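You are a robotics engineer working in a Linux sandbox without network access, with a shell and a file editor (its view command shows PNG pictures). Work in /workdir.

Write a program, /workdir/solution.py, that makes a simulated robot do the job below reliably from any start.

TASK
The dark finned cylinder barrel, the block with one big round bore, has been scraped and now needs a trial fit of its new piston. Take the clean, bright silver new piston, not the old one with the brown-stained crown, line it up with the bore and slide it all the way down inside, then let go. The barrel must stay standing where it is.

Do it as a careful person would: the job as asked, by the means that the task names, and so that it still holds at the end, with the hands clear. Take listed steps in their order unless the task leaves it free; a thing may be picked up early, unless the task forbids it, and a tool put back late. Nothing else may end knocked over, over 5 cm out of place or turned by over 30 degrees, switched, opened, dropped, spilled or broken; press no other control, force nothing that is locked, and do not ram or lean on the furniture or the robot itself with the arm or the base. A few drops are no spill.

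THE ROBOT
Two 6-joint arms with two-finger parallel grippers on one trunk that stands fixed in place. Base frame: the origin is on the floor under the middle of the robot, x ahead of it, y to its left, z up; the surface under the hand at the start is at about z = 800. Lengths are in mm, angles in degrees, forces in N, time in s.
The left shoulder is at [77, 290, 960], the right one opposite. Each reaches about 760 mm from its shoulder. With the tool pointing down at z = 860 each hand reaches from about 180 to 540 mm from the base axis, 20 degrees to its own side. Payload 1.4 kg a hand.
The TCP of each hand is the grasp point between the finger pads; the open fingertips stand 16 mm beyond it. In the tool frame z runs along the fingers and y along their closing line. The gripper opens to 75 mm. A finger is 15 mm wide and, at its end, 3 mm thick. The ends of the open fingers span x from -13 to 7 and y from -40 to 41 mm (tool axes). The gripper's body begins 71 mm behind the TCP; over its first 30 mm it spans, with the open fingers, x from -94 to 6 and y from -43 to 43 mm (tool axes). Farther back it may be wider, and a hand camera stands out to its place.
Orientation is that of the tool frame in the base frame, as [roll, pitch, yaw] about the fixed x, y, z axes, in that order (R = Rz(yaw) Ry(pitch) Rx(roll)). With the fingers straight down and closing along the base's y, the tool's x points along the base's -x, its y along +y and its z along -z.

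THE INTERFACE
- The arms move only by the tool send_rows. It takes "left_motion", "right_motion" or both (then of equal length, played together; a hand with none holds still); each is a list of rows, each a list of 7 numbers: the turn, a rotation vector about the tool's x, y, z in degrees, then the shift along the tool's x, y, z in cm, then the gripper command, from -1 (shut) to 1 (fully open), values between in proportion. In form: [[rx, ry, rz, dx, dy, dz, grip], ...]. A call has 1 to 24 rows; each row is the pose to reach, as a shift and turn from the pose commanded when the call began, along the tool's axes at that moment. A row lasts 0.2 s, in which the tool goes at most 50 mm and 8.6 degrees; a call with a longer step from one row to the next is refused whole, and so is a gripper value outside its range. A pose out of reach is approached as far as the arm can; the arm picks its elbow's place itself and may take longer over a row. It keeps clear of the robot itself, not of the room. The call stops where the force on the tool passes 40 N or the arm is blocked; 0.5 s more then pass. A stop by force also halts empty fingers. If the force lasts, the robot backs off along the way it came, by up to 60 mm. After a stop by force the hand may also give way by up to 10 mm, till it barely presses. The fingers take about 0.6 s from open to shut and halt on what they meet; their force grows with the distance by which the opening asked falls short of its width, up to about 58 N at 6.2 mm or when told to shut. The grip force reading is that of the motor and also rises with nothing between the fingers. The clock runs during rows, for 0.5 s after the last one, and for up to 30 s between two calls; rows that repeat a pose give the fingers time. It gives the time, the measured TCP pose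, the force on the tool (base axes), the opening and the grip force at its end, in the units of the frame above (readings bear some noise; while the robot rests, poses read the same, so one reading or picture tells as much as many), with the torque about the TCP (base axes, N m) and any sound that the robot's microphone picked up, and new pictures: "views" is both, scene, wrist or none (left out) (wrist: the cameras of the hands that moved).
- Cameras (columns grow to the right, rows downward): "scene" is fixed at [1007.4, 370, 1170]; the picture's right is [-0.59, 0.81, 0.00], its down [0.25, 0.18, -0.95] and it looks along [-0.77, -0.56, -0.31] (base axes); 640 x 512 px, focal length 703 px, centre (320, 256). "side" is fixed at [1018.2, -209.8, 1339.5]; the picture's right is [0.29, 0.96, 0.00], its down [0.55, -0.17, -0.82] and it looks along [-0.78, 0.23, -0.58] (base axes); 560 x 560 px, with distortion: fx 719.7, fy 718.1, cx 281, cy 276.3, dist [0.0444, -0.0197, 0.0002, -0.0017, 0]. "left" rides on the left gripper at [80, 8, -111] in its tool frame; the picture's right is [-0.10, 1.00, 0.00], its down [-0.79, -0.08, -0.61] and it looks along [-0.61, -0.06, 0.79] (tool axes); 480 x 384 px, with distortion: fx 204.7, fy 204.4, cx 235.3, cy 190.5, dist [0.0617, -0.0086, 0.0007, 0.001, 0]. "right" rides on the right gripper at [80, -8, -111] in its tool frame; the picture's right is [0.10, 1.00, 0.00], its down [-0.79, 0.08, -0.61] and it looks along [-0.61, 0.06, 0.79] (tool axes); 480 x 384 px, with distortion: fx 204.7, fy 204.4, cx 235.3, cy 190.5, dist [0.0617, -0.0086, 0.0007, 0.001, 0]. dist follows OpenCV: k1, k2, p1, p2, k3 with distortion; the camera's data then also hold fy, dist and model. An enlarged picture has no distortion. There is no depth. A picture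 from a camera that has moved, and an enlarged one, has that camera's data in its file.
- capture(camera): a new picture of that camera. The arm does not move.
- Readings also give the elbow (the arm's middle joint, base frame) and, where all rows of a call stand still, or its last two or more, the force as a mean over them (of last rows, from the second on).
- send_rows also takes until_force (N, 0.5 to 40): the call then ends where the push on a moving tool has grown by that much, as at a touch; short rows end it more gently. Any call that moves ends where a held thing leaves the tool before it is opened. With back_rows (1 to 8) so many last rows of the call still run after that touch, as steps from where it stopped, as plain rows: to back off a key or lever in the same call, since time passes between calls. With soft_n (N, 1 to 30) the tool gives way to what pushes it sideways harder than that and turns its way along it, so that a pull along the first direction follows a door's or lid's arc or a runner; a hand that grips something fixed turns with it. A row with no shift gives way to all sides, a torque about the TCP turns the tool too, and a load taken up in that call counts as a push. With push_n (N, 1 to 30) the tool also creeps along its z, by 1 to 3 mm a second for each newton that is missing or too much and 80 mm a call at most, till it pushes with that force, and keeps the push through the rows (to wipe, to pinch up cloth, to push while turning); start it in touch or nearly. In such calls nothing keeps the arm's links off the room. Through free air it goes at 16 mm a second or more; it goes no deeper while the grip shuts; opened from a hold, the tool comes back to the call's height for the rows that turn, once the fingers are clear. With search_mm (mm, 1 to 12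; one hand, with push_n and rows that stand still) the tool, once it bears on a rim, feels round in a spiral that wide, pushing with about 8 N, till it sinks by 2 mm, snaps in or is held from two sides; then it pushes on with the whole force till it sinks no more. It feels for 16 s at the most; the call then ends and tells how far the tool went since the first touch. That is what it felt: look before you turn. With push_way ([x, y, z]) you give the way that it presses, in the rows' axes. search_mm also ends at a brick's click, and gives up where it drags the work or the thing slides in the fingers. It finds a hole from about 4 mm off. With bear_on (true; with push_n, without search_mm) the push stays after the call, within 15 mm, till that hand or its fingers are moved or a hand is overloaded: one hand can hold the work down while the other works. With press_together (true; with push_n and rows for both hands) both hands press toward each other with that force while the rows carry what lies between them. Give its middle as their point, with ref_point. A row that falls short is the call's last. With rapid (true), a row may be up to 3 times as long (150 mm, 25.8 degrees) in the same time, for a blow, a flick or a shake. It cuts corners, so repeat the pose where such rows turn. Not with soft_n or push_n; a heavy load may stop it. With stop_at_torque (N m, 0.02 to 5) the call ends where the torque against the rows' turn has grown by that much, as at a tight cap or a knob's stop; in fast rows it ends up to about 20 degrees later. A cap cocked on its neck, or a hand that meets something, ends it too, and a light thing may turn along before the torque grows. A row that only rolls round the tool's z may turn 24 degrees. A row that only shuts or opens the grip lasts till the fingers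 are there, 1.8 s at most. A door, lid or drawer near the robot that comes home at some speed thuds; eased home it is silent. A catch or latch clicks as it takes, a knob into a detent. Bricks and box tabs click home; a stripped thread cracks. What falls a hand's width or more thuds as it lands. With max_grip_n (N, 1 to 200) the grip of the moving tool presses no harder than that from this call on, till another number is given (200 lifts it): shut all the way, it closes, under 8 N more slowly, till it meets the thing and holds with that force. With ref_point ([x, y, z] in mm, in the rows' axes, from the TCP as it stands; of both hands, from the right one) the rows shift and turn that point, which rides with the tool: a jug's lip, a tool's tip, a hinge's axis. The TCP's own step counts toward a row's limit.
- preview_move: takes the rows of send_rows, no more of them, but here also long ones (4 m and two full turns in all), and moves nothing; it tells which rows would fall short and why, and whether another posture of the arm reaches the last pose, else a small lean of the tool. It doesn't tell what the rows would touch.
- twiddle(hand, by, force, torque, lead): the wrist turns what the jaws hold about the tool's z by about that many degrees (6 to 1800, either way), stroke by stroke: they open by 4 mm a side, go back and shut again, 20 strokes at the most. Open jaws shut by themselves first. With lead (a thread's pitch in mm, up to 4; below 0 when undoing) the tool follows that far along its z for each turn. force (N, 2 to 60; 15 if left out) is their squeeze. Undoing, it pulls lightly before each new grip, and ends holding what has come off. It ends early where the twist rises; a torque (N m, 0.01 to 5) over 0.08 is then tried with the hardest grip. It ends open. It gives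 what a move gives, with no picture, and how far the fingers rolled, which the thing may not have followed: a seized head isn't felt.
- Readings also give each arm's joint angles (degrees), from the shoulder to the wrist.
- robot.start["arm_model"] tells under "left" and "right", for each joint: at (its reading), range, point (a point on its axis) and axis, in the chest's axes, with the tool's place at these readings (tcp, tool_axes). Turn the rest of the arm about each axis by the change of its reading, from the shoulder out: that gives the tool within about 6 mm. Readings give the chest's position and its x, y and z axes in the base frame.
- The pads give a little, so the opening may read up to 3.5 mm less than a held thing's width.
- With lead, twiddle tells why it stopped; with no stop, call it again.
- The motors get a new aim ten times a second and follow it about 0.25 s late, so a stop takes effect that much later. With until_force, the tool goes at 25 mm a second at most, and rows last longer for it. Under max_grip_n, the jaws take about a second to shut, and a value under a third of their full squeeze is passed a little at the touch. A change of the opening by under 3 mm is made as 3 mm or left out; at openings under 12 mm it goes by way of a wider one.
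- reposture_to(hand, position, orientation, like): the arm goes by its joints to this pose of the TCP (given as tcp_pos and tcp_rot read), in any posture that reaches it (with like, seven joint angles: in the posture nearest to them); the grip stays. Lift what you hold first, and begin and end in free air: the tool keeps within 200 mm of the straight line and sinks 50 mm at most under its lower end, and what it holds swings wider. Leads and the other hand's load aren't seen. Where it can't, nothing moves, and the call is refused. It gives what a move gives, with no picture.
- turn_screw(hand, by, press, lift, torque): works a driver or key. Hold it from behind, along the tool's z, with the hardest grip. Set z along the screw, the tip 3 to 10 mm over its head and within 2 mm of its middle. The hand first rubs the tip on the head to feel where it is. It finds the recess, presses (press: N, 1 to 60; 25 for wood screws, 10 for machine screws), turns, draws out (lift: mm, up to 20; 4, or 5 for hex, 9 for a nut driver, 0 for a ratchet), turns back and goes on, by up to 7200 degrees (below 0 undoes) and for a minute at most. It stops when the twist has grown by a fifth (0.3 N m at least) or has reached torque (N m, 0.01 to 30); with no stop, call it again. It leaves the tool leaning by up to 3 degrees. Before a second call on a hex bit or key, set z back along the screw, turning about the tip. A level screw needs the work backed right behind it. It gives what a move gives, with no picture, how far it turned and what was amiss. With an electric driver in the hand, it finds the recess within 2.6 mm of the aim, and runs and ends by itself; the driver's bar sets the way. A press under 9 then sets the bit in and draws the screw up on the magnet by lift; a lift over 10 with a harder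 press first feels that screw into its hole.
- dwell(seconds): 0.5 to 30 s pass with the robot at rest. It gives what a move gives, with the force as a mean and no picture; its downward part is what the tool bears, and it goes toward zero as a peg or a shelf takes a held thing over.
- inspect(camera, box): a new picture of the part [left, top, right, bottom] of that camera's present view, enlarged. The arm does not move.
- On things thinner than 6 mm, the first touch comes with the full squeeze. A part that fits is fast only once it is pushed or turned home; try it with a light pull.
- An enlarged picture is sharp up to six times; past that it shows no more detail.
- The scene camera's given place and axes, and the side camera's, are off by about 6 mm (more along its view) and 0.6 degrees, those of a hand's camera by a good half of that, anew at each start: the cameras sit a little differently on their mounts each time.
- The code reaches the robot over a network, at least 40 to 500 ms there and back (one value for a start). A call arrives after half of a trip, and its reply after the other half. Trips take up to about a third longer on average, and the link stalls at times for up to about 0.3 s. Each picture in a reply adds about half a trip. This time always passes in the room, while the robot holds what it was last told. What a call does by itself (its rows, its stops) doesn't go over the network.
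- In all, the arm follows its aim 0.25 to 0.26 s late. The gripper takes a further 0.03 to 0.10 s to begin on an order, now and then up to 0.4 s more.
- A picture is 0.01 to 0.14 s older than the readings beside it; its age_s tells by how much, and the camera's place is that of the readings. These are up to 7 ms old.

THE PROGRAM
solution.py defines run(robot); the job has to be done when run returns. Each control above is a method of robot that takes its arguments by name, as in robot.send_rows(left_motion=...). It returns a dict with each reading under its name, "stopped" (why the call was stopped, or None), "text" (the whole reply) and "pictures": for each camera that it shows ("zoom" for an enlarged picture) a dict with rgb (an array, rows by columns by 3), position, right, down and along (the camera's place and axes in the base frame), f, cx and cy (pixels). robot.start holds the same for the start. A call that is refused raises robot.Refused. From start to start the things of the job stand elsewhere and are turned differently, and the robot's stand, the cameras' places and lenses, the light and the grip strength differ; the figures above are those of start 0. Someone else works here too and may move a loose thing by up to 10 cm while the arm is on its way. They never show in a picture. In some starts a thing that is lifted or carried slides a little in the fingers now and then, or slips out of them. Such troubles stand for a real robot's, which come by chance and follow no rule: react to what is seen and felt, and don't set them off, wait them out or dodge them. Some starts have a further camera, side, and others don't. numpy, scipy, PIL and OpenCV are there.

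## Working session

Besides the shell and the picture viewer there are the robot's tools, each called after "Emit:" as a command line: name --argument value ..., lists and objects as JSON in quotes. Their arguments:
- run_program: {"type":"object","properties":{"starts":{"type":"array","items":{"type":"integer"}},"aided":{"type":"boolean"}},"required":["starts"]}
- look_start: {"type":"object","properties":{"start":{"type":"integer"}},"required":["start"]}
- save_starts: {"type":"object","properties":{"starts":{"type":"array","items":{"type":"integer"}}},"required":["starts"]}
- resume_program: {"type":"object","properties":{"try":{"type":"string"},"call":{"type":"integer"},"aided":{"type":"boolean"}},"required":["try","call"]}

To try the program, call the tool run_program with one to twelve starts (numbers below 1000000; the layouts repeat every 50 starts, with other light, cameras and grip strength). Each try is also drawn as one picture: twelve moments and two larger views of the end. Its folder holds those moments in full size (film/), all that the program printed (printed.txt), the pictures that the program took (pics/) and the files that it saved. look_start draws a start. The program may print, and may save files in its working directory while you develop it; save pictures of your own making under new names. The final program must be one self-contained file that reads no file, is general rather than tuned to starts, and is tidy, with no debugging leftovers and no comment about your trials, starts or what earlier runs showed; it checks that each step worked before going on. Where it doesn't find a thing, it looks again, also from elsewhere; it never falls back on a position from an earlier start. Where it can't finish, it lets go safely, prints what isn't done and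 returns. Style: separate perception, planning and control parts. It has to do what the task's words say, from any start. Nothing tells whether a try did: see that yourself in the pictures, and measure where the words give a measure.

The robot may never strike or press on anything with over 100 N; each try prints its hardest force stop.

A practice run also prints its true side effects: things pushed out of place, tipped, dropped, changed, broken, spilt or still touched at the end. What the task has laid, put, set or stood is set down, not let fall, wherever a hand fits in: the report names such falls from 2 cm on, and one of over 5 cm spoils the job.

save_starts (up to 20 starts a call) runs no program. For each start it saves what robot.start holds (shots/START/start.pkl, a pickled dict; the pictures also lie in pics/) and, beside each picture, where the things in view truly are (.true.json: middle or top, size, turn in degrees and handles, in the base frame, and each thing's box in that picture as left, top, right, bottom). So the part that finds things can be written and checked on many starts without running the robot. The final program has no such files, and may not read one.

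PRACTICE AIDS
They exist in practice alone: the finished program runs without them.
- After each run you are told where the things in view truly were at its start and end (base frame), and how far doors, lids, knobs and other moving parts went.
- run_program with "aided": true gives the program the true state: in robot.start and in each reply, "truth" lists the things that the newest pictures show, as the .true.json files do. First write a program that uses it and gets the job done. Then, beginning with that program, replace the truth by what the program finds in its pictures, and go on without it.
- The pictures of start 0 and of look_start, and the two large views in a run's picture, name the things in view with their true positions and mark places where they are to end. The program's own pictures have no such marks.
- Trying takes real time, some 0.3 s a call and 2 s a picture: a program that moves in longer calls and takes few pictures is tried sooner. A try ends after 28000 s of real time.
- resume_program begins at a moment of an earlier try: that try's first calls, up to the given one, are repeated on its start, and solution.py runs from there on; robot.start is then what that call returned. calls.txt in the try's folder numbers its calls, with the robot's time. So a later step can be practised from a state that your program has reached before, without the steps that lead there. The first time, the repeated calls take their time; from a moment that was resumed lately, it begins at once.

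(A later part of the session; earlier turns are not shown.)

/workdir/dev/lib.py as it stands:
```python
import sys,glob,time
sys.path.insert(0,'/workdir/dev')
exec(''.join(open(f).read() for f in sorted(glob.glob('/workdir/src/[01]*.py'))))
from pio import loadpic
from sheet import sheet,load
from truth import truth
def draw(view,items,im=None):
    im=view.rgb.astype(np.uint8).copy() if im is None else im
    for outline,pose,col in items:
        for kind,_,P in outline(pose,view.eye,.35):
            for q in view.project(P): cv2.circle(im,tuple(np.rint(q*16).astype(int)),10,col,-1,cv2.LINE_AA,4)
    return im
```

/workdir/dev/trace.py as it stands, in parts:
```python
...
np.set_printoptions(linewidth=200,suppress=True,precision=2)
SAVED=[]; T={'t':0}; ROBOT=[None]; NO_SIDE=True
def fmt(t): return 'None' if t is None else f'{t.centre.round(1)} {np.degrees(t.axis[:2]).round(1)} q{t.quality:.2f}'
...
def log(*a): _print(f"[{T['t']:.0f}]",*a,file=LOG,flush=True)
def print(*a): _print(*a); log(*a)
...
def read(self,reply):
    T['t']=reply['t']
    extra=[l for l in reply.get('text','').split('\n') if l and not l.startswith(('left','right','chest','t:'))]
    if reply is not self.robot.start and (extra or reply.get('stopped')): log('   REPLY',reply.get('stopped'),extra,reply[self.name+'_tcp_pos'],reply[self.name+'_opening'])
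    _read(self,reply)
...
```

View /workdir/dev/s.png

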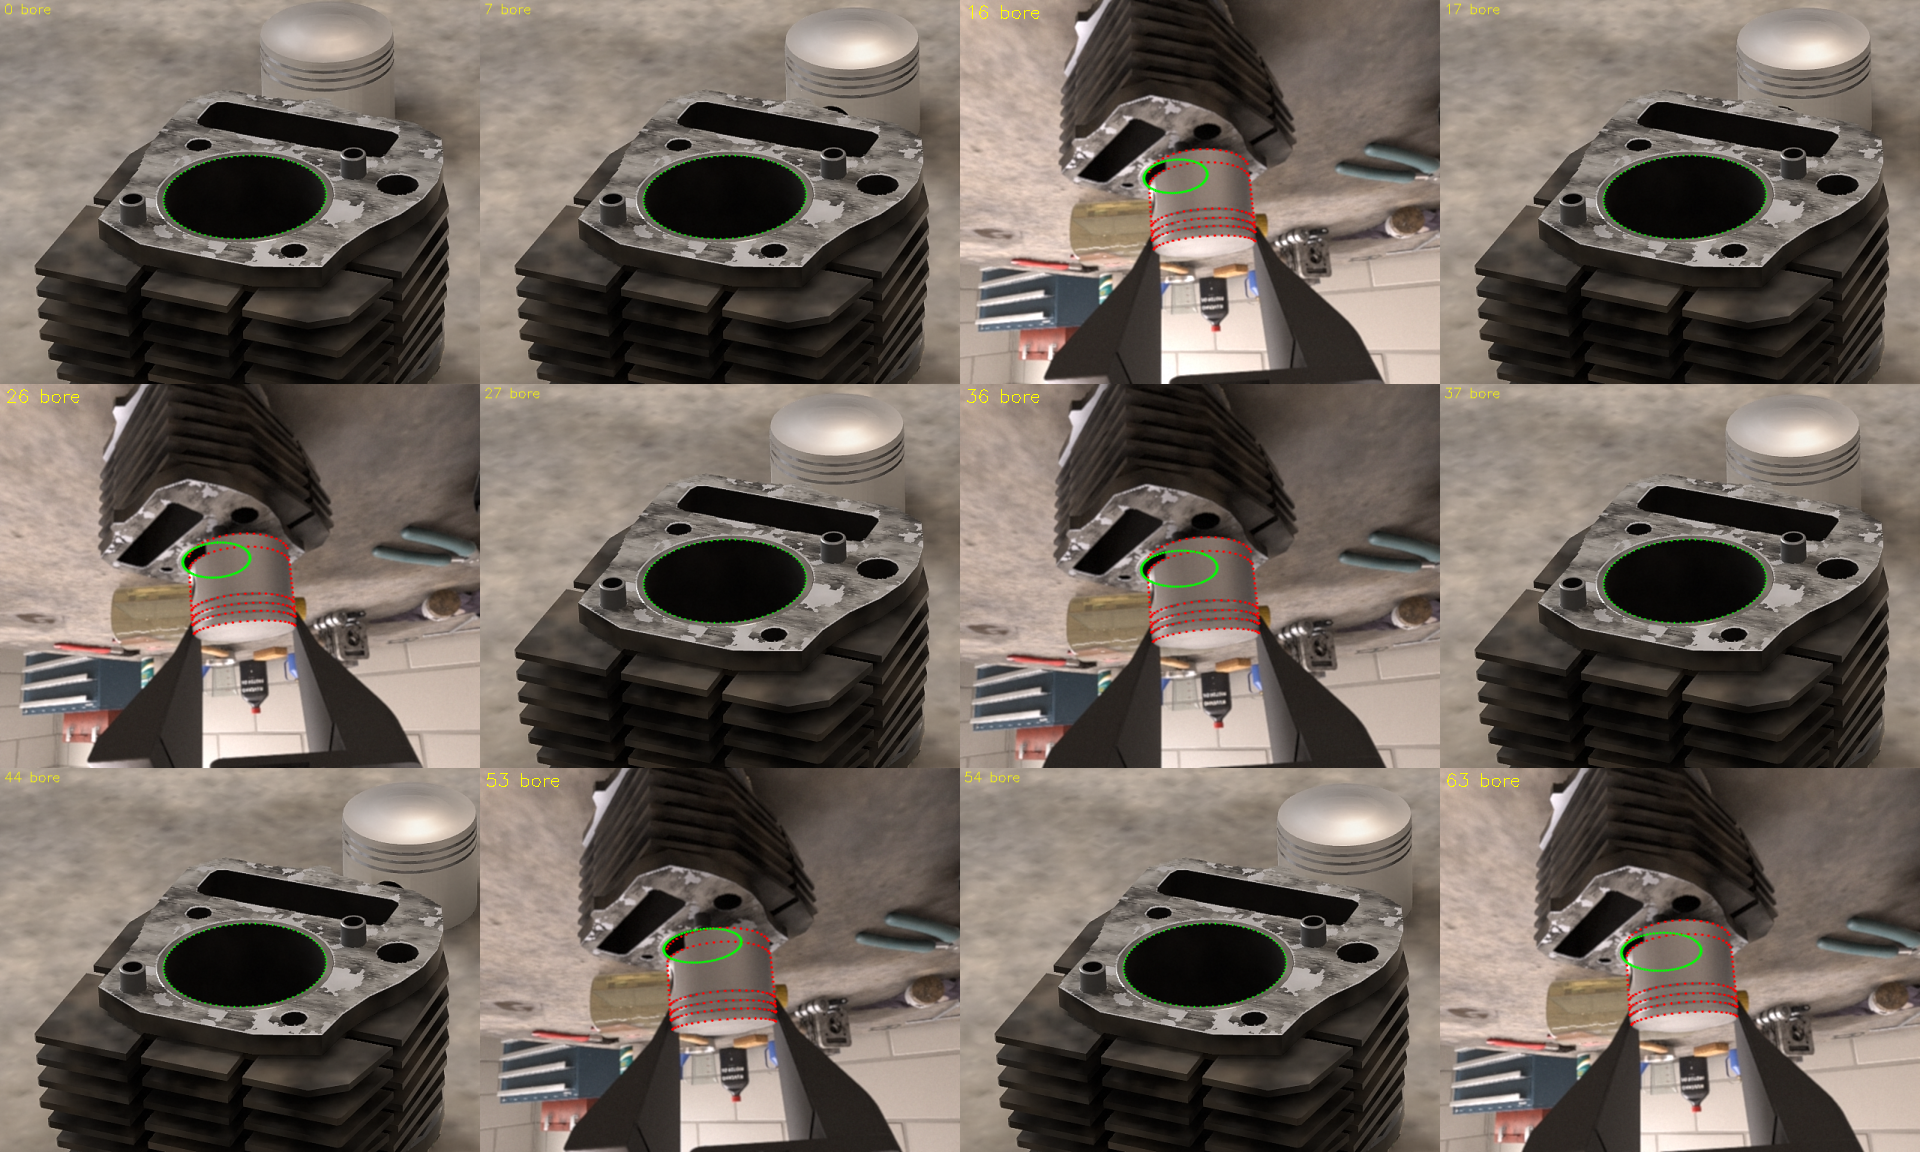

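```bash
cd /workdir && cat > dev/t19.py <<'EOF'
import re,glob,os,sys,numpy as np
np.set_printoptions(suppress=True,precision=0,linewidth=200)
for d in sorted(sum([glob.glob(f'runs/{r}_start*') for r in sys.argv[1:]],[])):
    f=d+'/log.txt' if os.path.exists(d+'/log.txt') else d+'/printed.txt'
    L=open(f).read().split('\n'); vec=lambda l:np.array(re.search(r'\[([-\d. ]+)\]',l.split(']',1)[1]).group(1).split(),float)
    out=[];state=0
    for l in L:
        if 'LOCATED the barrel' in l: B=vec(l)
        if 'LOCATED the new' in l: C=vec(l)
        if 'PLAN' in l: tilt=re.search(r'tilt=np.float64\((\d+)',l).group(1)
        if 'piston#' in l: P=vec(l)
        if 'opening 0 -> 4' in l: off=P-C; state=1
        if 'Setback' in l: state=0
        if state==1 and 'bore#' in l: q=re.search(r'q(\d\.\d+)',l).group(1); b1=vec(l)-B; state=2; gap=P[2]-38-vec(l)[2]
        if state==2 and 'follow' in l: out.append(f'tilt {tilt} pick {off} first {b1} q{q} gap {gap:.0f} final {vec(l)-B}'); state=0
    print(d[5:],*out)
EOF
python dev/t19.py 040 045 046; grep -vE "lean|piston#" runs/046_start31/log.txt | cut -c1-190
```

```text
040_start0 tilt 48 pick [ 12. -10.  -9.] first [ 17. -10.  -7.] q0.73 gap 38 final [ 15. -11.  -6.]
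040_start1 tilt 46 pick [ 72. -44.  14.] first [12. 11. 10.] q0.72 gap 22 final [12. 11. 11.]
040_start10 tilt 56 pick [-2.  5. -4.] first [ 0.  6. -3.] q0.83 gap 33 final [-0.  5. -2.]
040_start11 tilt 48 pick [ 2.  6. 18.] first [-11.  11.  24.] q0.67 gap 8 final [-7. 17. 20.]
040_start12 tilt 58 pick [13. -3.  0.] first [13. -2.  1.] q0.67 gap 26 final [14. -2.  3.]
040_start3 tilt 46 pick [-11.  -9.  10.] first [-6. -6.  8.] q0.83 gap 24 final [-7. -6.  9.]
040_start4 tilt 58 pick [-4. 13.  1.] first [-1. 12.  1.] q0.85 gap 28 final [-2. 12.  1.]
040_start5 tilt 60 pick [ 2. -1. -0.] first [ 1. -3.  1.] q0.76 gap 34 final [ 1. -3.  1.]
040_start6 tilt 46 pick [-4. 10. 13.] first [-2. 10. 15.] q0.81 gap 18 final [-5.  9. 16.]
040_start7 tilt 46 pick [ -4. -12.   4.] first [ -2. -12.   2.] q0.78 gap 28 final [ -2. -11.   3.]
040_start8 tilt 56 pick [ 6.  2. -5.] first [ 9. -1. -6.] q0.70 gap 37 final [ 9. -0. -5.]
040_start9 tilt 58 pick [ 1.  0. -0.] first [ 2. -3. -4.] q0.69 gap 30 final [ 2. -3. -3.]
045_start13 tilt 46 pick [-7.  0. 13.] first [-10.   7.  15.] q0.58 gap 13 final [-11.   6.  16.]
045_start14 tilt 48 pick [-1.  1. -6.] first [ 1. -1. -3.] q0.79 gap 35 final [ 0. -1. -3.]
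045_start15 tilt 46 pick [ 6.  5. -1.] first [ 6.  4. -2.] q0.79 gap 34 final [ 5.  4. -2.]
045_start16 tilt 48 pick [-3.  9.  8.] first [-2. 10.  6.] q0.79 gap 16 final [-2. 11.  7.]
045_start17 tilt 48 pick [ 1.  7. -7.] first [ 1.  7. -6.] q0.88 gap 39 final [ 2.  7. -6.]
045_start18 tilt 50 pick [ 2.  3. -2.] first [-0.  1. -2.] q0.86 gap 34 final [-1.  1. -3.]
045_start19 tilt 58 pick [ 6. -2.  9.] first [6. 2. 4.] q0.75 gap 28 final [6. 0. 5.]
045_start23 tilt 46 pick [ 7.  7. -2.] first [ 7.  4. -4.] q0.84 gap 37 final [ 6.  3. -3.]
045_start24 tilt 56 pick [ -3. -13.  -0.] first [ -1. -11.   0.] q0.75 gap 26 final [ -2. -11.   1.]
045_start25 tilt 58 pick [6. 1. 7.] first [4. 6. 8.] q0.59 gap 30 final [4. 4. 8.]
045_start26 tilt 60 pick [-4.  8. 13.] first [-5. 10. 15.] q0.53 gap 8 final [-5.  8. 15.]
045_start3 tilt 46 pick [-14. -12.  11.] first [-6. -5.  8.] q0.84 gap 23 final [-8. -7.  9.]
046_start20 tilt 46 pick [-1. 19. 16.] first [-6. 21. 22.] q0.72 gap 9 final [-5. 27. 19.]
046_start21 tilt 54 pick [ 14.  -3. -10.] first [12. -2. -8.] q0.71 gap 39 final [11. -1. -7.]
046_start22 tilt 54 pick [ 3. -9. 14.] first [ 5. -8. 12.] q0.78 gap 18 final [ 5. -8. 13.]
046_start27 tilt 50 pick [ 8. -1. -2.] first [ 6. -0. -4.] q0.84 gap 31 final [ 6. -2. -3.]
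046_start28 tilt 54 pick [ 2. -9.  2.] first [ 4. -7.  5.] q0.75 gap 25 final [ 3. -8.  6.]
046_start29 tilt 56 pick [ -5. -11.   9.] first [-3. -9.  7.] q0.73 gap 21 final [-3. -9.  8.]
046_start30 tilt 58 pick [-6. -9. 28.] first [-1. -3. 31.] q0.64 gap 2 final [-2. -4. 32.]
046_start31 tilt 46 pick [  6. -14.  -1.] first [  9. -10.  -2.] q0.85 gap 32 final [  8. -11.  -2.]
046_start32 tilt 50 pick [ 9. -8. -3.] first [10. -6. -0.] q0.78 gap 31 final [ 9. -6. -0.]
046_start33 tilt 62 pick [-8. -9. 14.] first [-6. -3. 10.] q0.65 gap 14 final [-6. -3. 11.]
046_start34 tilt 46 pick [ 11. -26.  16.] first [ 45. -48.  -6.] q0.45 gap 34 final [ 14. -20.  16.]
046_start35 tilt 58 pick [ -1. -10.  -1.] first [  0. -14.   2.] q0.67 gap 31 final [ -0. -15.   2.]
[0]   bore#0 [543.4 197.6 888.2] [-0.1  0.2] q0.58 moved [0.9 0.1 0.2] 0.7s
[0] LOCATED the barrel's bore [543.48 197.67 888.  ]
[0] LOCATED the new piston [648.44  41.67 838.  ]
[0] PLAN Plan(hand='left', tilt=np.float64(50.0), azimuth=np.float64(-11.710455113023695), cost=np.float64(12.546347282340443), relay=None) [648.44  41.67 838.  ] [543.48 197.67 888.  ] 0.3s
[0]   fingers [ 2.1 -0.3 -1.2] 0.6
[24] Setback: the piston is not where it was seen.
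[34]   bore#5 [543.5 197.7 888.2] [-0.   0.1] q0.79 moved [-1.5 -2.3  0.2] 0.0s
[34] LOCATED the barrel's bore [543.49 197.72 888.  ]
[34] LOCATED the new piston [623.29  96.45 838.  ]
[34] PLAN Plan(hand='right', tilt=np.float64(60.0), azimuth=np.float64(47.146057046124156), cost=np.float64(52.730547678246644), relay=array([480.,   0., 800.])) [623.29  96.45 838.  ] [543.
[34]   fingers [-0.4  1.1 -0.4] 0.62
[83] opening 0 -> 49.0 at [618.5  87.6 847.5]
[87]    REPLY stopped in row 8 (right hand): the held thing left the tool; the commanded pose is now the measured one ['stopped in row 8 (right hand): the held thing left the tool; the comma
[87] Setback: the piston has slipped out of the fingers.
[98] opening 75.0 -> 75.0 at [ 249.4 -418.9 1009.6]
[98]   bore#11 [543.5 197.7 888.2] [-0.   0.1] q0.79 moved [-1.5 -2.3  0.2] 0.0s
[98] LOCATED the barrel's bore [543.51 197.75 888.  ]
[98] LOCATED the new piston [599.34  99.07 838.  ]
[98] PLAN Plan(hand='right', tilt=np.float64(58.0), azimuth=np.float64(60.506436853836135), cost=np.float64(60.23024148277879), relay=array([480.,   0., 800.])) [599.34  99.07 838.  ] [543.5
[153] opening 0 -> 49.0 at [597.8  89.7 846.2]
[163]   held [-6.1 -0.   4.4] [-48.8   0.1] q0.59 open 49.0
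[174] MOVE to [ 0.  0. 20.] t0.0 F0.0 w0 -> [ 0.7  0.3 25.9] [-0.6  0.1] bend 122
[177] MOVE to [0. 0. 8.] t0.0 F0.0 w0 -> [ 1.9 -0.6 10.6] [-0.6 -0.2] bend 122
[180] MOVE to [0 0 3] t0.0 F0.3 w0 -> [ 5.3 -0.1 10.7] [-1.2 -0.1] bend 122
[183] MOVE to [0 0 3] t0.0 F0.3 w0 -> [ 5.8  0.4 10.7] [-1.5 -0.1] bend 122
[185] MOVE to [0 0 3] t0.0 F0.3 w0 -> [ 5.9  0.3 10.8] [-1.5 -0. ] bend 122
[188] MOVE to [0 0 3] t0.0 F0.3 w0 -> [ 6.   0.  10.8] [-1.6 -0.1] bend 122
[191] MOVE to [0 0 3] t0.0 F0.3 w0 -> [ 6.3  0.2 11.1] [-1.8 -0.1] bend 122
[194] MOVE to [0 0 3] t0.0 F0.3 w0 -> [ 6.4  0.5 10.8] [-1.6 -0.1] bend 122
[196] MOVE to [0 0 3] t0.0 F0.3 w0 -> [ 6.5  0.5 10.8] [-1.5 -0.1] bend 122
[199] MOVE to [0 0 3] t0.0 F0.3 w0 -> [ 6.5  0.1 10.7] [-1.5 -0. ] bend 122
[200] opening 75.0 -> 75.0 at [478.6  -0.9 845.3]
[208]   bore#18 [543.5 197.7 888.2] [-0.   0.1] q0.79 moved [-1.5 -2.3  0.2] 0.0s
[208] LOCATED the barrel's bore [543.49 197.72 888.  ]
[208] LOCATED the new piston [482.89   7.93 838.  ]
[208] PLAN Plan(hand='left', tilt=np.float64(46.0), azimuth=np.float64(-34.64654678014566), cost=np.float64(0.0), relay=None) [482.89   7.93 838.  ] [543.49 197.72 888.  ] 0.2s
[234] opening 0 -> 49.2 at [485.9  -2.9 836.7]
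[237]   held [-2.5  0.1  2.7] [-41.3  -0. ] q0.69 open 49.2
[246]   held [-2.3  0.1  2.8] [-41.6   0.1] q0.72 open 49.2
[246]   bore#26 [552.  187.5 885.7] [ 0.4 -0.5] q0.85 moved [  8.5 -10.2  -2.3] 0.7s
[250] MOVE to [-3.  0. 30.] t3.0 F0.0 w0 -> [-2.4 -0.1 30.3] [2.8 0.4] bend 91
[250]   held [-2.6  0.1  2.9] [-41.4   0. ] q0.62 open 49.2
[250]   bore#28 [551.6 186.  886.2] [-0.1  0. ] q0.85 moved [-0.9 -0.9  0.2] 0.0s
[255] MOVE to [-3.  0. 17.] t3.0 F0.0 w0 -> [-2.9  0.3 17.3] [ 3.  -0.1] bend 93
[255]   held [-2.5  0.1  2.7] [-41.4   0. ] q0.70 open 49.2
[255]   follow#30 [551.4 186.3 886.3] [-0.  0.] q0.84 moved [-0.   0.3  0.1]
[259] MOVE to [-3.  0.  9.] t3.0 F0.0 w0 -> [-3.   0.1  8.2] [ 3.1 -0.1] bend 94
[259]   held [-2.4  0.1  2.7] [-41.5   0. ] q0.68 open 49.2
[259]   follow#32 [551.4 186.7 886. ] [-0.  0.] q0.82 moved [-0.1  0.4 -0.3]
[262] MOVE to [-3.  0.  0.] t3.2 F0.9 w0 -> [-3.6  0.2 -0.3] [3.3 0.1] bend 95
[266] MOVE to [2.5 0.  0. ] t2.3 F1.3 w4 -> [-0.2 -1.1 -0.9] [2.7 0.4] bend 96
[271] MOVE to [2.5 0.  0. ] t2.3 F1.5 w-4 -> [-0.   0.5 -1.4] [ 2.8 -0.1] bend 95
[275] MOVE to [2.5 0.  0. ] t2.3 F1.7 w4 -> [-0.4 -1.4 -3.1] [2.8 0.2] bend 96
[278] MOVE to [-0.4 -1.4 -5.1] t0.0 F0.5 w0 -> [ 0.2 -1.1 -6.2] [0.  0.2] bend 100
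[280] MOVE to [ 0.2 -1.1 -8.2] t0.0 F0.5 w0 -> [ 0.3 -1.4 -9.4] [0.  0.1] bend 101
[283] MOVE to [  0.3  -1.4 -11.4] t0.0 F0.5 w0 -> [  0.1  -0.8 -11.9] [0. 0.] bend 101
[286] MOVE to [  0.1  -0.8 -13.9] t0.0 F0.5 w0 -> [ -0.   -0.4 -13.7] [0. 0.] bend 102
[288] MOVE to [ -0.   -0.4 -15.7] t0.0 F0.5 w0 -> [  0.2  -1.2 -16.2] [-0.3  0. ] bend 102
[293] opening 57.0 -> 57.2 at [547.9 186.5 907.6]
[297]   bore#33 [551.7 188.1 886.2] [ 0. -0.] q0.83 moved [0.3 1.4 0.2] 0.0s
[297] mouth clear True [11.33  9.33] 126.0
[303] opening 75.0 -> 75.0 at [ 250.4  421.7 1009. ]
[303] Done: the new piston is down in the bore, and the hands are clear.
```

```bash
cd /workdir && sed -n 45,80p runs/046_start30/calls.txt; python dev/vv.py 046_start30 bore 4 4:12 | cut -c1-200; grep -n "mouth clear" runs/046_start*/log.txt | cut -c1-120
```

```text
45 78.7 s inspect
46 80.0 s inspect
47 85.0 s send_rows
48 88.8 s send_rows
49 91.2 s send_rows
50 93.6 s send_rows
51 96.1 s send_rows
52 98.5 s send_rows
53 100.9 s send_rows
54 103.3 s send_rows
55 104.5 s send_rows
56 107.4 s send_rows
57 107.5 s inspect
58 110.7 s send_rows
59 113.6 s send_rows
60 113.7 s inspect
61 116.9 s send_rows
62 119.9 s send_rows
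63 122.3 s send_rows
64 124.7 s send_rows
65 128.6 s send_rows
66 132.4 s send_rows
67 136.3 s send_rows
68 140.1 s send_rows
69 143.9 s send_rows
70 147.7 s send_rows
71 151.5 s send_rows
72 155.3 s send_rows
73 159.2 s send_rows
74 162.1 s send_rows
75 162.2 s inspect
76 163.9 s send_rows
77 166.8 s send_rows
78 166.9 s inspect
79 170.0 s send_rows
80 173.1 s send_rows
0 bore [ 575.8 -951.9 1235.2] [('bore', array([635.7, -33.9, 906.6]), array([ 0. , -0.5]), 0.8)]
5 bore [ 575.8 -951.9 1235.2] [('bore', array([635.7, -33.9, 906.6]), array([ 0. , -0.5]), 0.8)]
14 bore [509.5 -96.2 960. ] [('piston', array([636.8, -28.4, 959.1]), array([3.6, 1.5]), 0.64), ('bore', array([635. , -30.8, 918.6]), array([-0.8,  0.7]), 0.64)]
17 bore [505.3 -98.1 980.2] [('piston', array([632.5, -29.3, 978.7]), array([3.8, 2. ]), 0.54), ('bore', array([633.1, -31. , 919.9]), array([ 0.8, -1.2]), 0.77)]
24 bore [ 424.8 -137.8 1099. ] [('bore', array([636.5, -33.9, 914.9]), array([0.1, 0.1]), 0.54)]
25 bore [515.5 -97.3 972.1] [('bore', array([634.3, -33.2, 918.7]), array([ 0. , -0.1]), 0.62)]
26 bore [ 423.9 -136.7 1096.8] [('bore', array([637.2, -34.4, 915.2]), array([0., 0.]), 0.54)]
27 bore [511.9 -98.6 970. ] [('bore', array([634.5, -34. , 918.2]), array([-0., -0.]), 0.63)]
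28 bore [ 424.  -137.1 1099.1] [('bore', array([637.2, -34.5, 914.7]), array([0., 0.]), 0.53)]
29 bore [514.3 -97.7 972.1] [('bore', array([634.3, -34.1, 918.5]), array([-0., -0.]), 0.63)]
30 bore [ 422.5 -135.5 1100.6] [('bore', array([637.3, -34.8, 914.7]), array([0.1, 0.1]), 0.76)]
runs/046_start20/log.txt:53:[83] mouth clear True [11.67 25.  ] 147.0
runs/046_start21/log.txt:46:[72] mouth clear True [12.   18.33] 103.0
runs/046_start22/log.txt:56:[94] mouth clear True [12.67  9.67] 108.333336
runs/046_start27/log.txt:43:[66] mouth clear True [11.    9.67] 117.333336
runs/046_start28/log.txt:53:[104] mouth clear True [14.   19.33] 124.0
runs/046_start29/log.txt:50:[102] mouth clear True [15.33 10.33] 128.0
runs/046_start30/log.txt:62:[107] mouth clear False [112.    19.33] 99.333336
runs/046_start30/log.txt:66:[114] mouth clear True [16.67 24.33] 100.0
runs/046_start30/log.txt:81:[162] mouth clear False [109.33  19.67] 98.0
runs/046_start30/log.txt:85:[167] mouth clear True [13.67 23.33] 101.0
runs/046_start30/log.txt:102:[218] mouth clear False [122.    21.67] 107.666664
runs/046_start30/log.txt:106:[223] mouth clear True [18.33 27.  ] 106.666664
runs/046_start30/log.txt:124:[277] mouth clear True [11.33 19.67] 107.666664
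runs/046_start31/log.txt:103:[297] mouth clear True [11.33  9.33] 126.0
runs/046_start32/log.txt:43:[78] mouth clear True [10.33 19.67] 90.333336
runs/046_start33/log.txt:53:[102] mouth clear True [15.67 12.67] 137.66667
runs/046_start34/log.txt:242:[509] mouth clear True [16.33 12.33] 128.33333
runs/046_start35/log.txt:62:[114] mouth clear True [17.67 30.  ] 147.33333
```

View /workdir/dev/s.png

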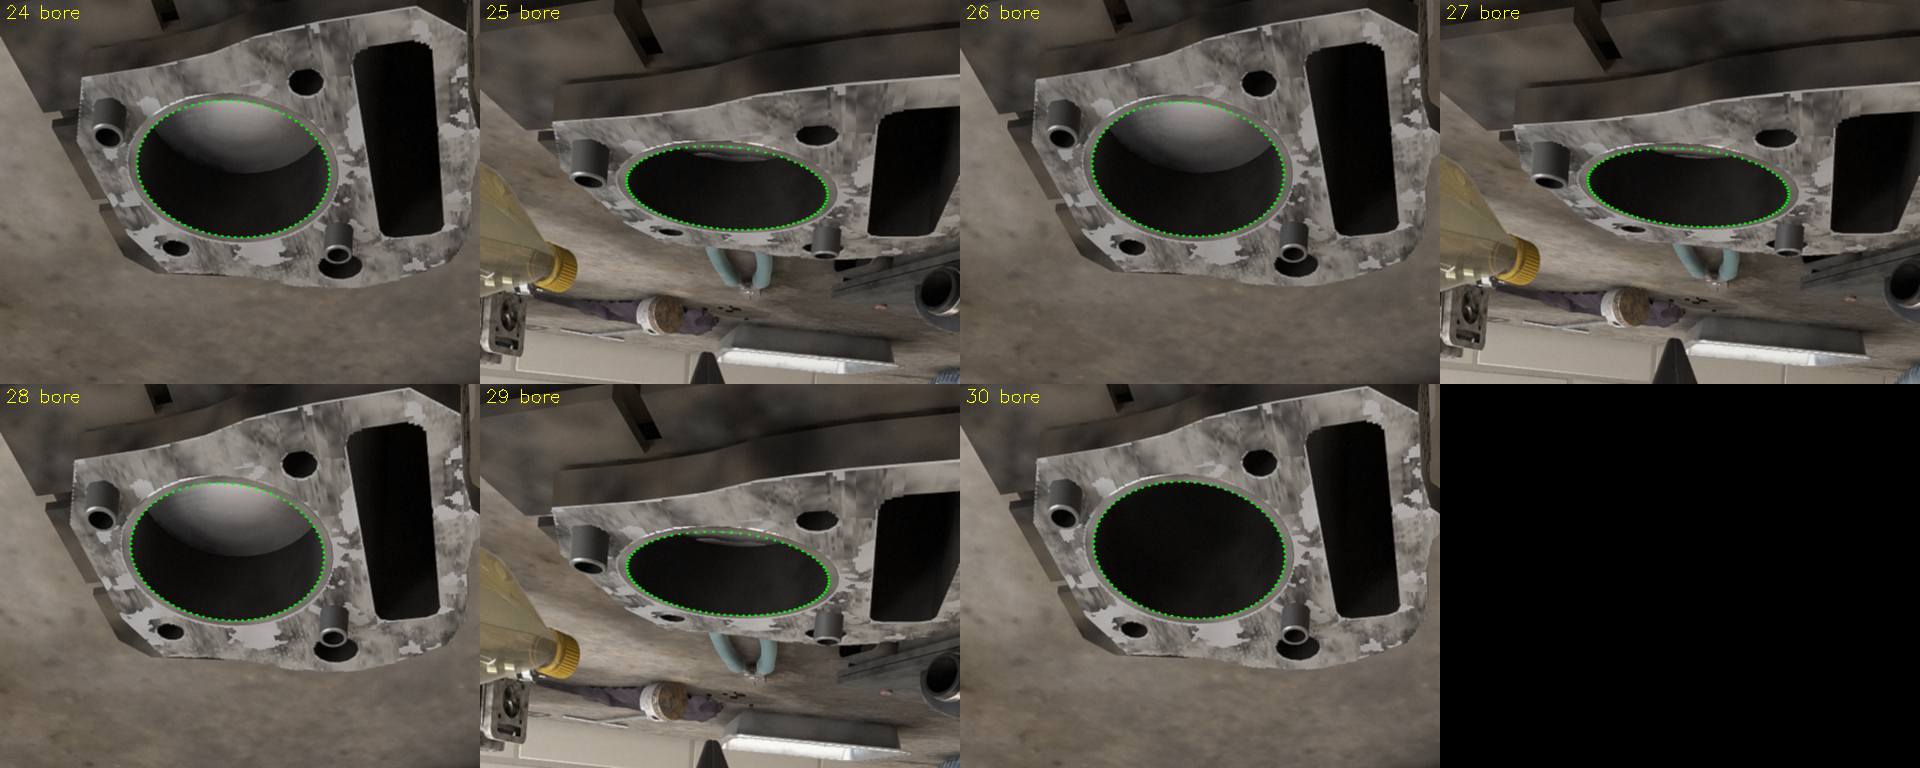

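```bash
cd /workdir && grep -E "lean|fingers" runs/046_start30/log.txt | head -14; sed -i 's/NO_SIDE=True/NO_SIDE=False/' dev/trace.py; cat > dev/m21.py <<'EOF'
def truth(robot):
    r=robot.capture(camera='side'); T['t']=r['t']; log(r['t'],'TRUTH',[(o['name'][:6],o['centre'],o['tilt'],o['yaw']) for o in r['truth'] if o['name'] in('new piston','cylinder barrel')])
def run(robot):
    log(robot.start['right_opening'],robot.start['t'])
    truth(robot)
    r=robot.send_rows(right_motion=[[0,0,0,0,0,0,.52]],max_grip_n=35); log(r['text'])
    for k in range(5): truth(robot)
    robot.dwell(seconds=10); truth(robot)
EOF
cat src/*.py dev/trace.py dev/m21.py > solution.py
```

```text
[0]   piston#1 [ 556.4 -217.2  854.1] [ 0.  -0.6] q0.76 moved [  1.4 -32.2  16.1] clean True 0.2s
[0]   fingers [  6.5   1.8 -10.2] 0.13
[14]   fingers [ 1.1 -0.6  0.6] 0.4
[14]   piston#2 [ 562.8 -213.3  875.5] [-6.3 -4.2] q0.67 moved [ 6.6 -2.6 37.5] clean True 1.1s
[14]   lean [ 1.6  7.  -2.5]
[18]   piston#3 [ 549.7 -222.6  866.3] [ 0.1 -0. ] q0.66 moved [-2.  -2.   2.3] clean True 0.1s
[18]   lean [ 1.6  6.9 -2.6]
[22]   piston#4 [ 567.8 -215.1  869.7] [4.1 0.3] q0.19 moved [17.9  7.6  3.3] clean False 1.9s
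[30]   piston#6 [ 503.8 -204.9  854.4] [ 0.1 -0.6] q0.71 moved [  3.8 -32.4  16.4] clean True 0.1s
[30]   fingers [ 0.  0. -0.] 0.6
[38]   piston#7 [ 496.1 -206.6  867. ] [0.1 0.1] q0.69 moved [-7.1 -8.3 29. ] clean True 1.2s
[38]   lean [ 1.5  6.8 -2.5]
[43]   piston#8 [ 496.9 -208.7  867.1] [-0.2  0. ] q0.64 moved [ 0.7 -2.3 -0. ] clean True 0.1s
[43]   lean [ 1.5  7.  -2.4]
```

Emit:
resume_program --try "046_start30" --call 53 --aided true

```text
start 30: the program crashed; ended at 101 s after 1 calls; force stops 0; side effects: new piston is still touched; picture: runs/047_start30/film.png
truly, at the start (base frame, mm): new piston middle [557.0, -222.0, 820.0], turned 160.0 degrees; cylinder bore top [637.0, -37.0, 800.0], turned 69.0 degrees; dowel pin middle [642.0, -2.0, 888.0], turned 39.0 degrees; dowel pin middle [632.0, -72.0, 888.0], turned 39.0 degrees; cylinder barrel middle [632.0, -28.0, 844.0], turned 39.0 degrees
truly, at the end (base frame, mm): new piston middle [639.0, -39.0, 893.0], turned 171.0 degrees; cylinder bore top [639.0, -38.0, 800.0], turned 74.0 degrees; dowel pin middle [637.0, -74.0, 888.0], turned 44.0 degrees; dowel pin middle [641.0, -3.0, 888.0], turned 44.0 degrees; cylinder barrel middle [634.0, -30.0, 844.0], turned 44.0 degrees; petrol bottle middle [882.0, -121.0, 843.0], turned 149.0 degrees; bottle cap middle [947.0, -12.0, 843.0], turned 149.0 degrees; air filter box middle [784.0, 288.0, 843.0], turned -90.0 degrees; pliers middle [970.0, 170.0, 808.0], turned 38.0 degrees
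Traceback (most recent call last):
  File "solution.py", line 1310, in run
    truth(robot)
    ~~~~~^^^^^^^
  File "solution.py", line 1307, in truth
    r=robot.capture(camera='side'); T['t']=r['t']; log(r['t'],'TRUTH',[(o['name'][:6],o['centre'],o['tilt'],o['yaw']) for o in r['truth'] if o['name'] in('new piston','cylinder barrel')])
                                           ~^^^^^
KeyError: 't'
```

```bash
cd /workdir && cat runs/047*/log.txt | cut -c1-200
```

```text
[0] 49.6 100.9
```

```bash
cd /workdir && sed -i "s/T\['t'\]=r\['t'\]; log(r\['t'\],/log(/" dev/m21.py && cat src/*.py dev/trace.py dev/m21.py > solution.py
```

```text
(no output)
```

Emit:
resume_program --try "046_start30" --call 53 --aided true

```text
start 30: the program ran to its end; ended at 114 s after 9 calls; force stops 0; side effects: none; picture: runs/048_start30/film.png
truly, at the start (base frame, mm): new piston middle [557.0, -222.0, 820.0], turned 160.0 degrees; cylinder bore top [637.0, -37.0, 800.0], turned 69.0 degrees; dowel pin middle [642.0, -2.0, 888.0], turned 39.0 degrees; dowel pin middle [632.0, -72.0, 888.0], turned 39.0 degrees; cylinder barrel middle [632.0, -28.0, 844.0], turned 39.0 degrees
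truly, at the end (base frame, mm): new piston middle [639.0, -38.0, 820.0], turned 171.0 degrees; cylinder bore top [639.0, -38.0, 800.0], turned 74.0 degrees; dowel pin middle [637.0, -74.0, 888.0], turned 44.0 degrees; dowel pin middle [641.0, -3.0, 888.0], turned 44.0 degrees; cylinder barrel middle [634.0, -30.0, 844.0], turned 44.0 degrees; petrol bottle middle [882.0, -121.0, 843.0], turned 149.0 degrees; bottle cap middle [947.0, -12.0, 843.0], turned 149.0 degrees; air filter box middle [784.0, 288.0, 843.0], turned -90.0 degrees; pliers middle [970.0, 170.0, 808.0], turned 38.0 degrees
```

```bash
cd /workdir && cat runs/048*/log.txt | cut -c1-200
```

```text
[0] 49.6 100.9
[0] TRUTH [('new pi', [639.0, -39.0, 893.0], 0, 171.0), ('cylind', [634.0, -30.0, 844.0], 0, 44.0)]
[0] t: 102.4
left_tcp_pos: [248.7, 419.5, 1011.3]
left_tcp_rot: [179.9, 19.9, -179.8]
left_contact_force: [-0.5, -0.2, -0.1]
left_mean force: [-0.06, -0.67, -0.15]
left_wrist_torque: [0.0, 0.05, 0.02]
left_opening: 75.0
left_finger_force: 0.2
left_joint angles: [-34.5, -17.5, 0.0, 111.7, 69.1, 79.0, -32.7]
left_elbow: [11.0, 266.1, 1211.9]
right_tcp_pos: [624.5, -36.8, 941.4]
right_tcp_rot: [172.2, 65.6, -162.3]
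right_contact_force: [-0.8, -0.2, -1.0]
right_mean force: [-0.23, 0.21, -0.68]
right_wrist_torque: [0.04, -0.05, 0.0]
right_opening: 57.4
right_finger_force: 0.0
right_joint angles: [24.3, 38.6, 0.0, 85.2, -9.5, 88.2, 2.7]
right_elbow: [228.1, -224.1, 1165.9]
right joints allow a turn about the tool's z of: [110.0, -120.0]
chest position: [-0.0, 0.1, 959.9]
chest axes: [[1.0, 0.0, 0.0], [0.0, 1.0, 0.0], [0.0, 0.0, 1.0]]
[0] TRUTH [('new pi', [639.0, -38.0, 820.0], 0, 171.0), ('cylind', [634.0, -30.0, 844.0], 0, 44.0)]
[0] TRUTH [('new pi', [639.0, -38.0, 820.0], 0, 171.0), ('cylind', [634.0, -30.0, 844.0], 0, 44.0)]
[0] TRUTH [('new pi', [639.0, -38.0, 820.0], 0, 171.0), ('cylind', [634.0, -30.0, 844.0], 0, 44.0)]
[0] TRUTH [('new pi', [639.0, -38.0, 820.0], 0, 171.0), ('cylind', [634.0, -30.0, 844.0], 0, 44.0)]
[0] TRUTH [('new pi', [639.0, -38.0, 820.0], 0, 171.0), ('cylind', [634.0, -30.0, 844.0], 0, 44.0)]
[0] TRUTH [('new pi', [639.0, -38.0, 820.0], 0, 171.0), ('cylind', [634.0, -30.0, 844.0], 0, 44.0)]
```

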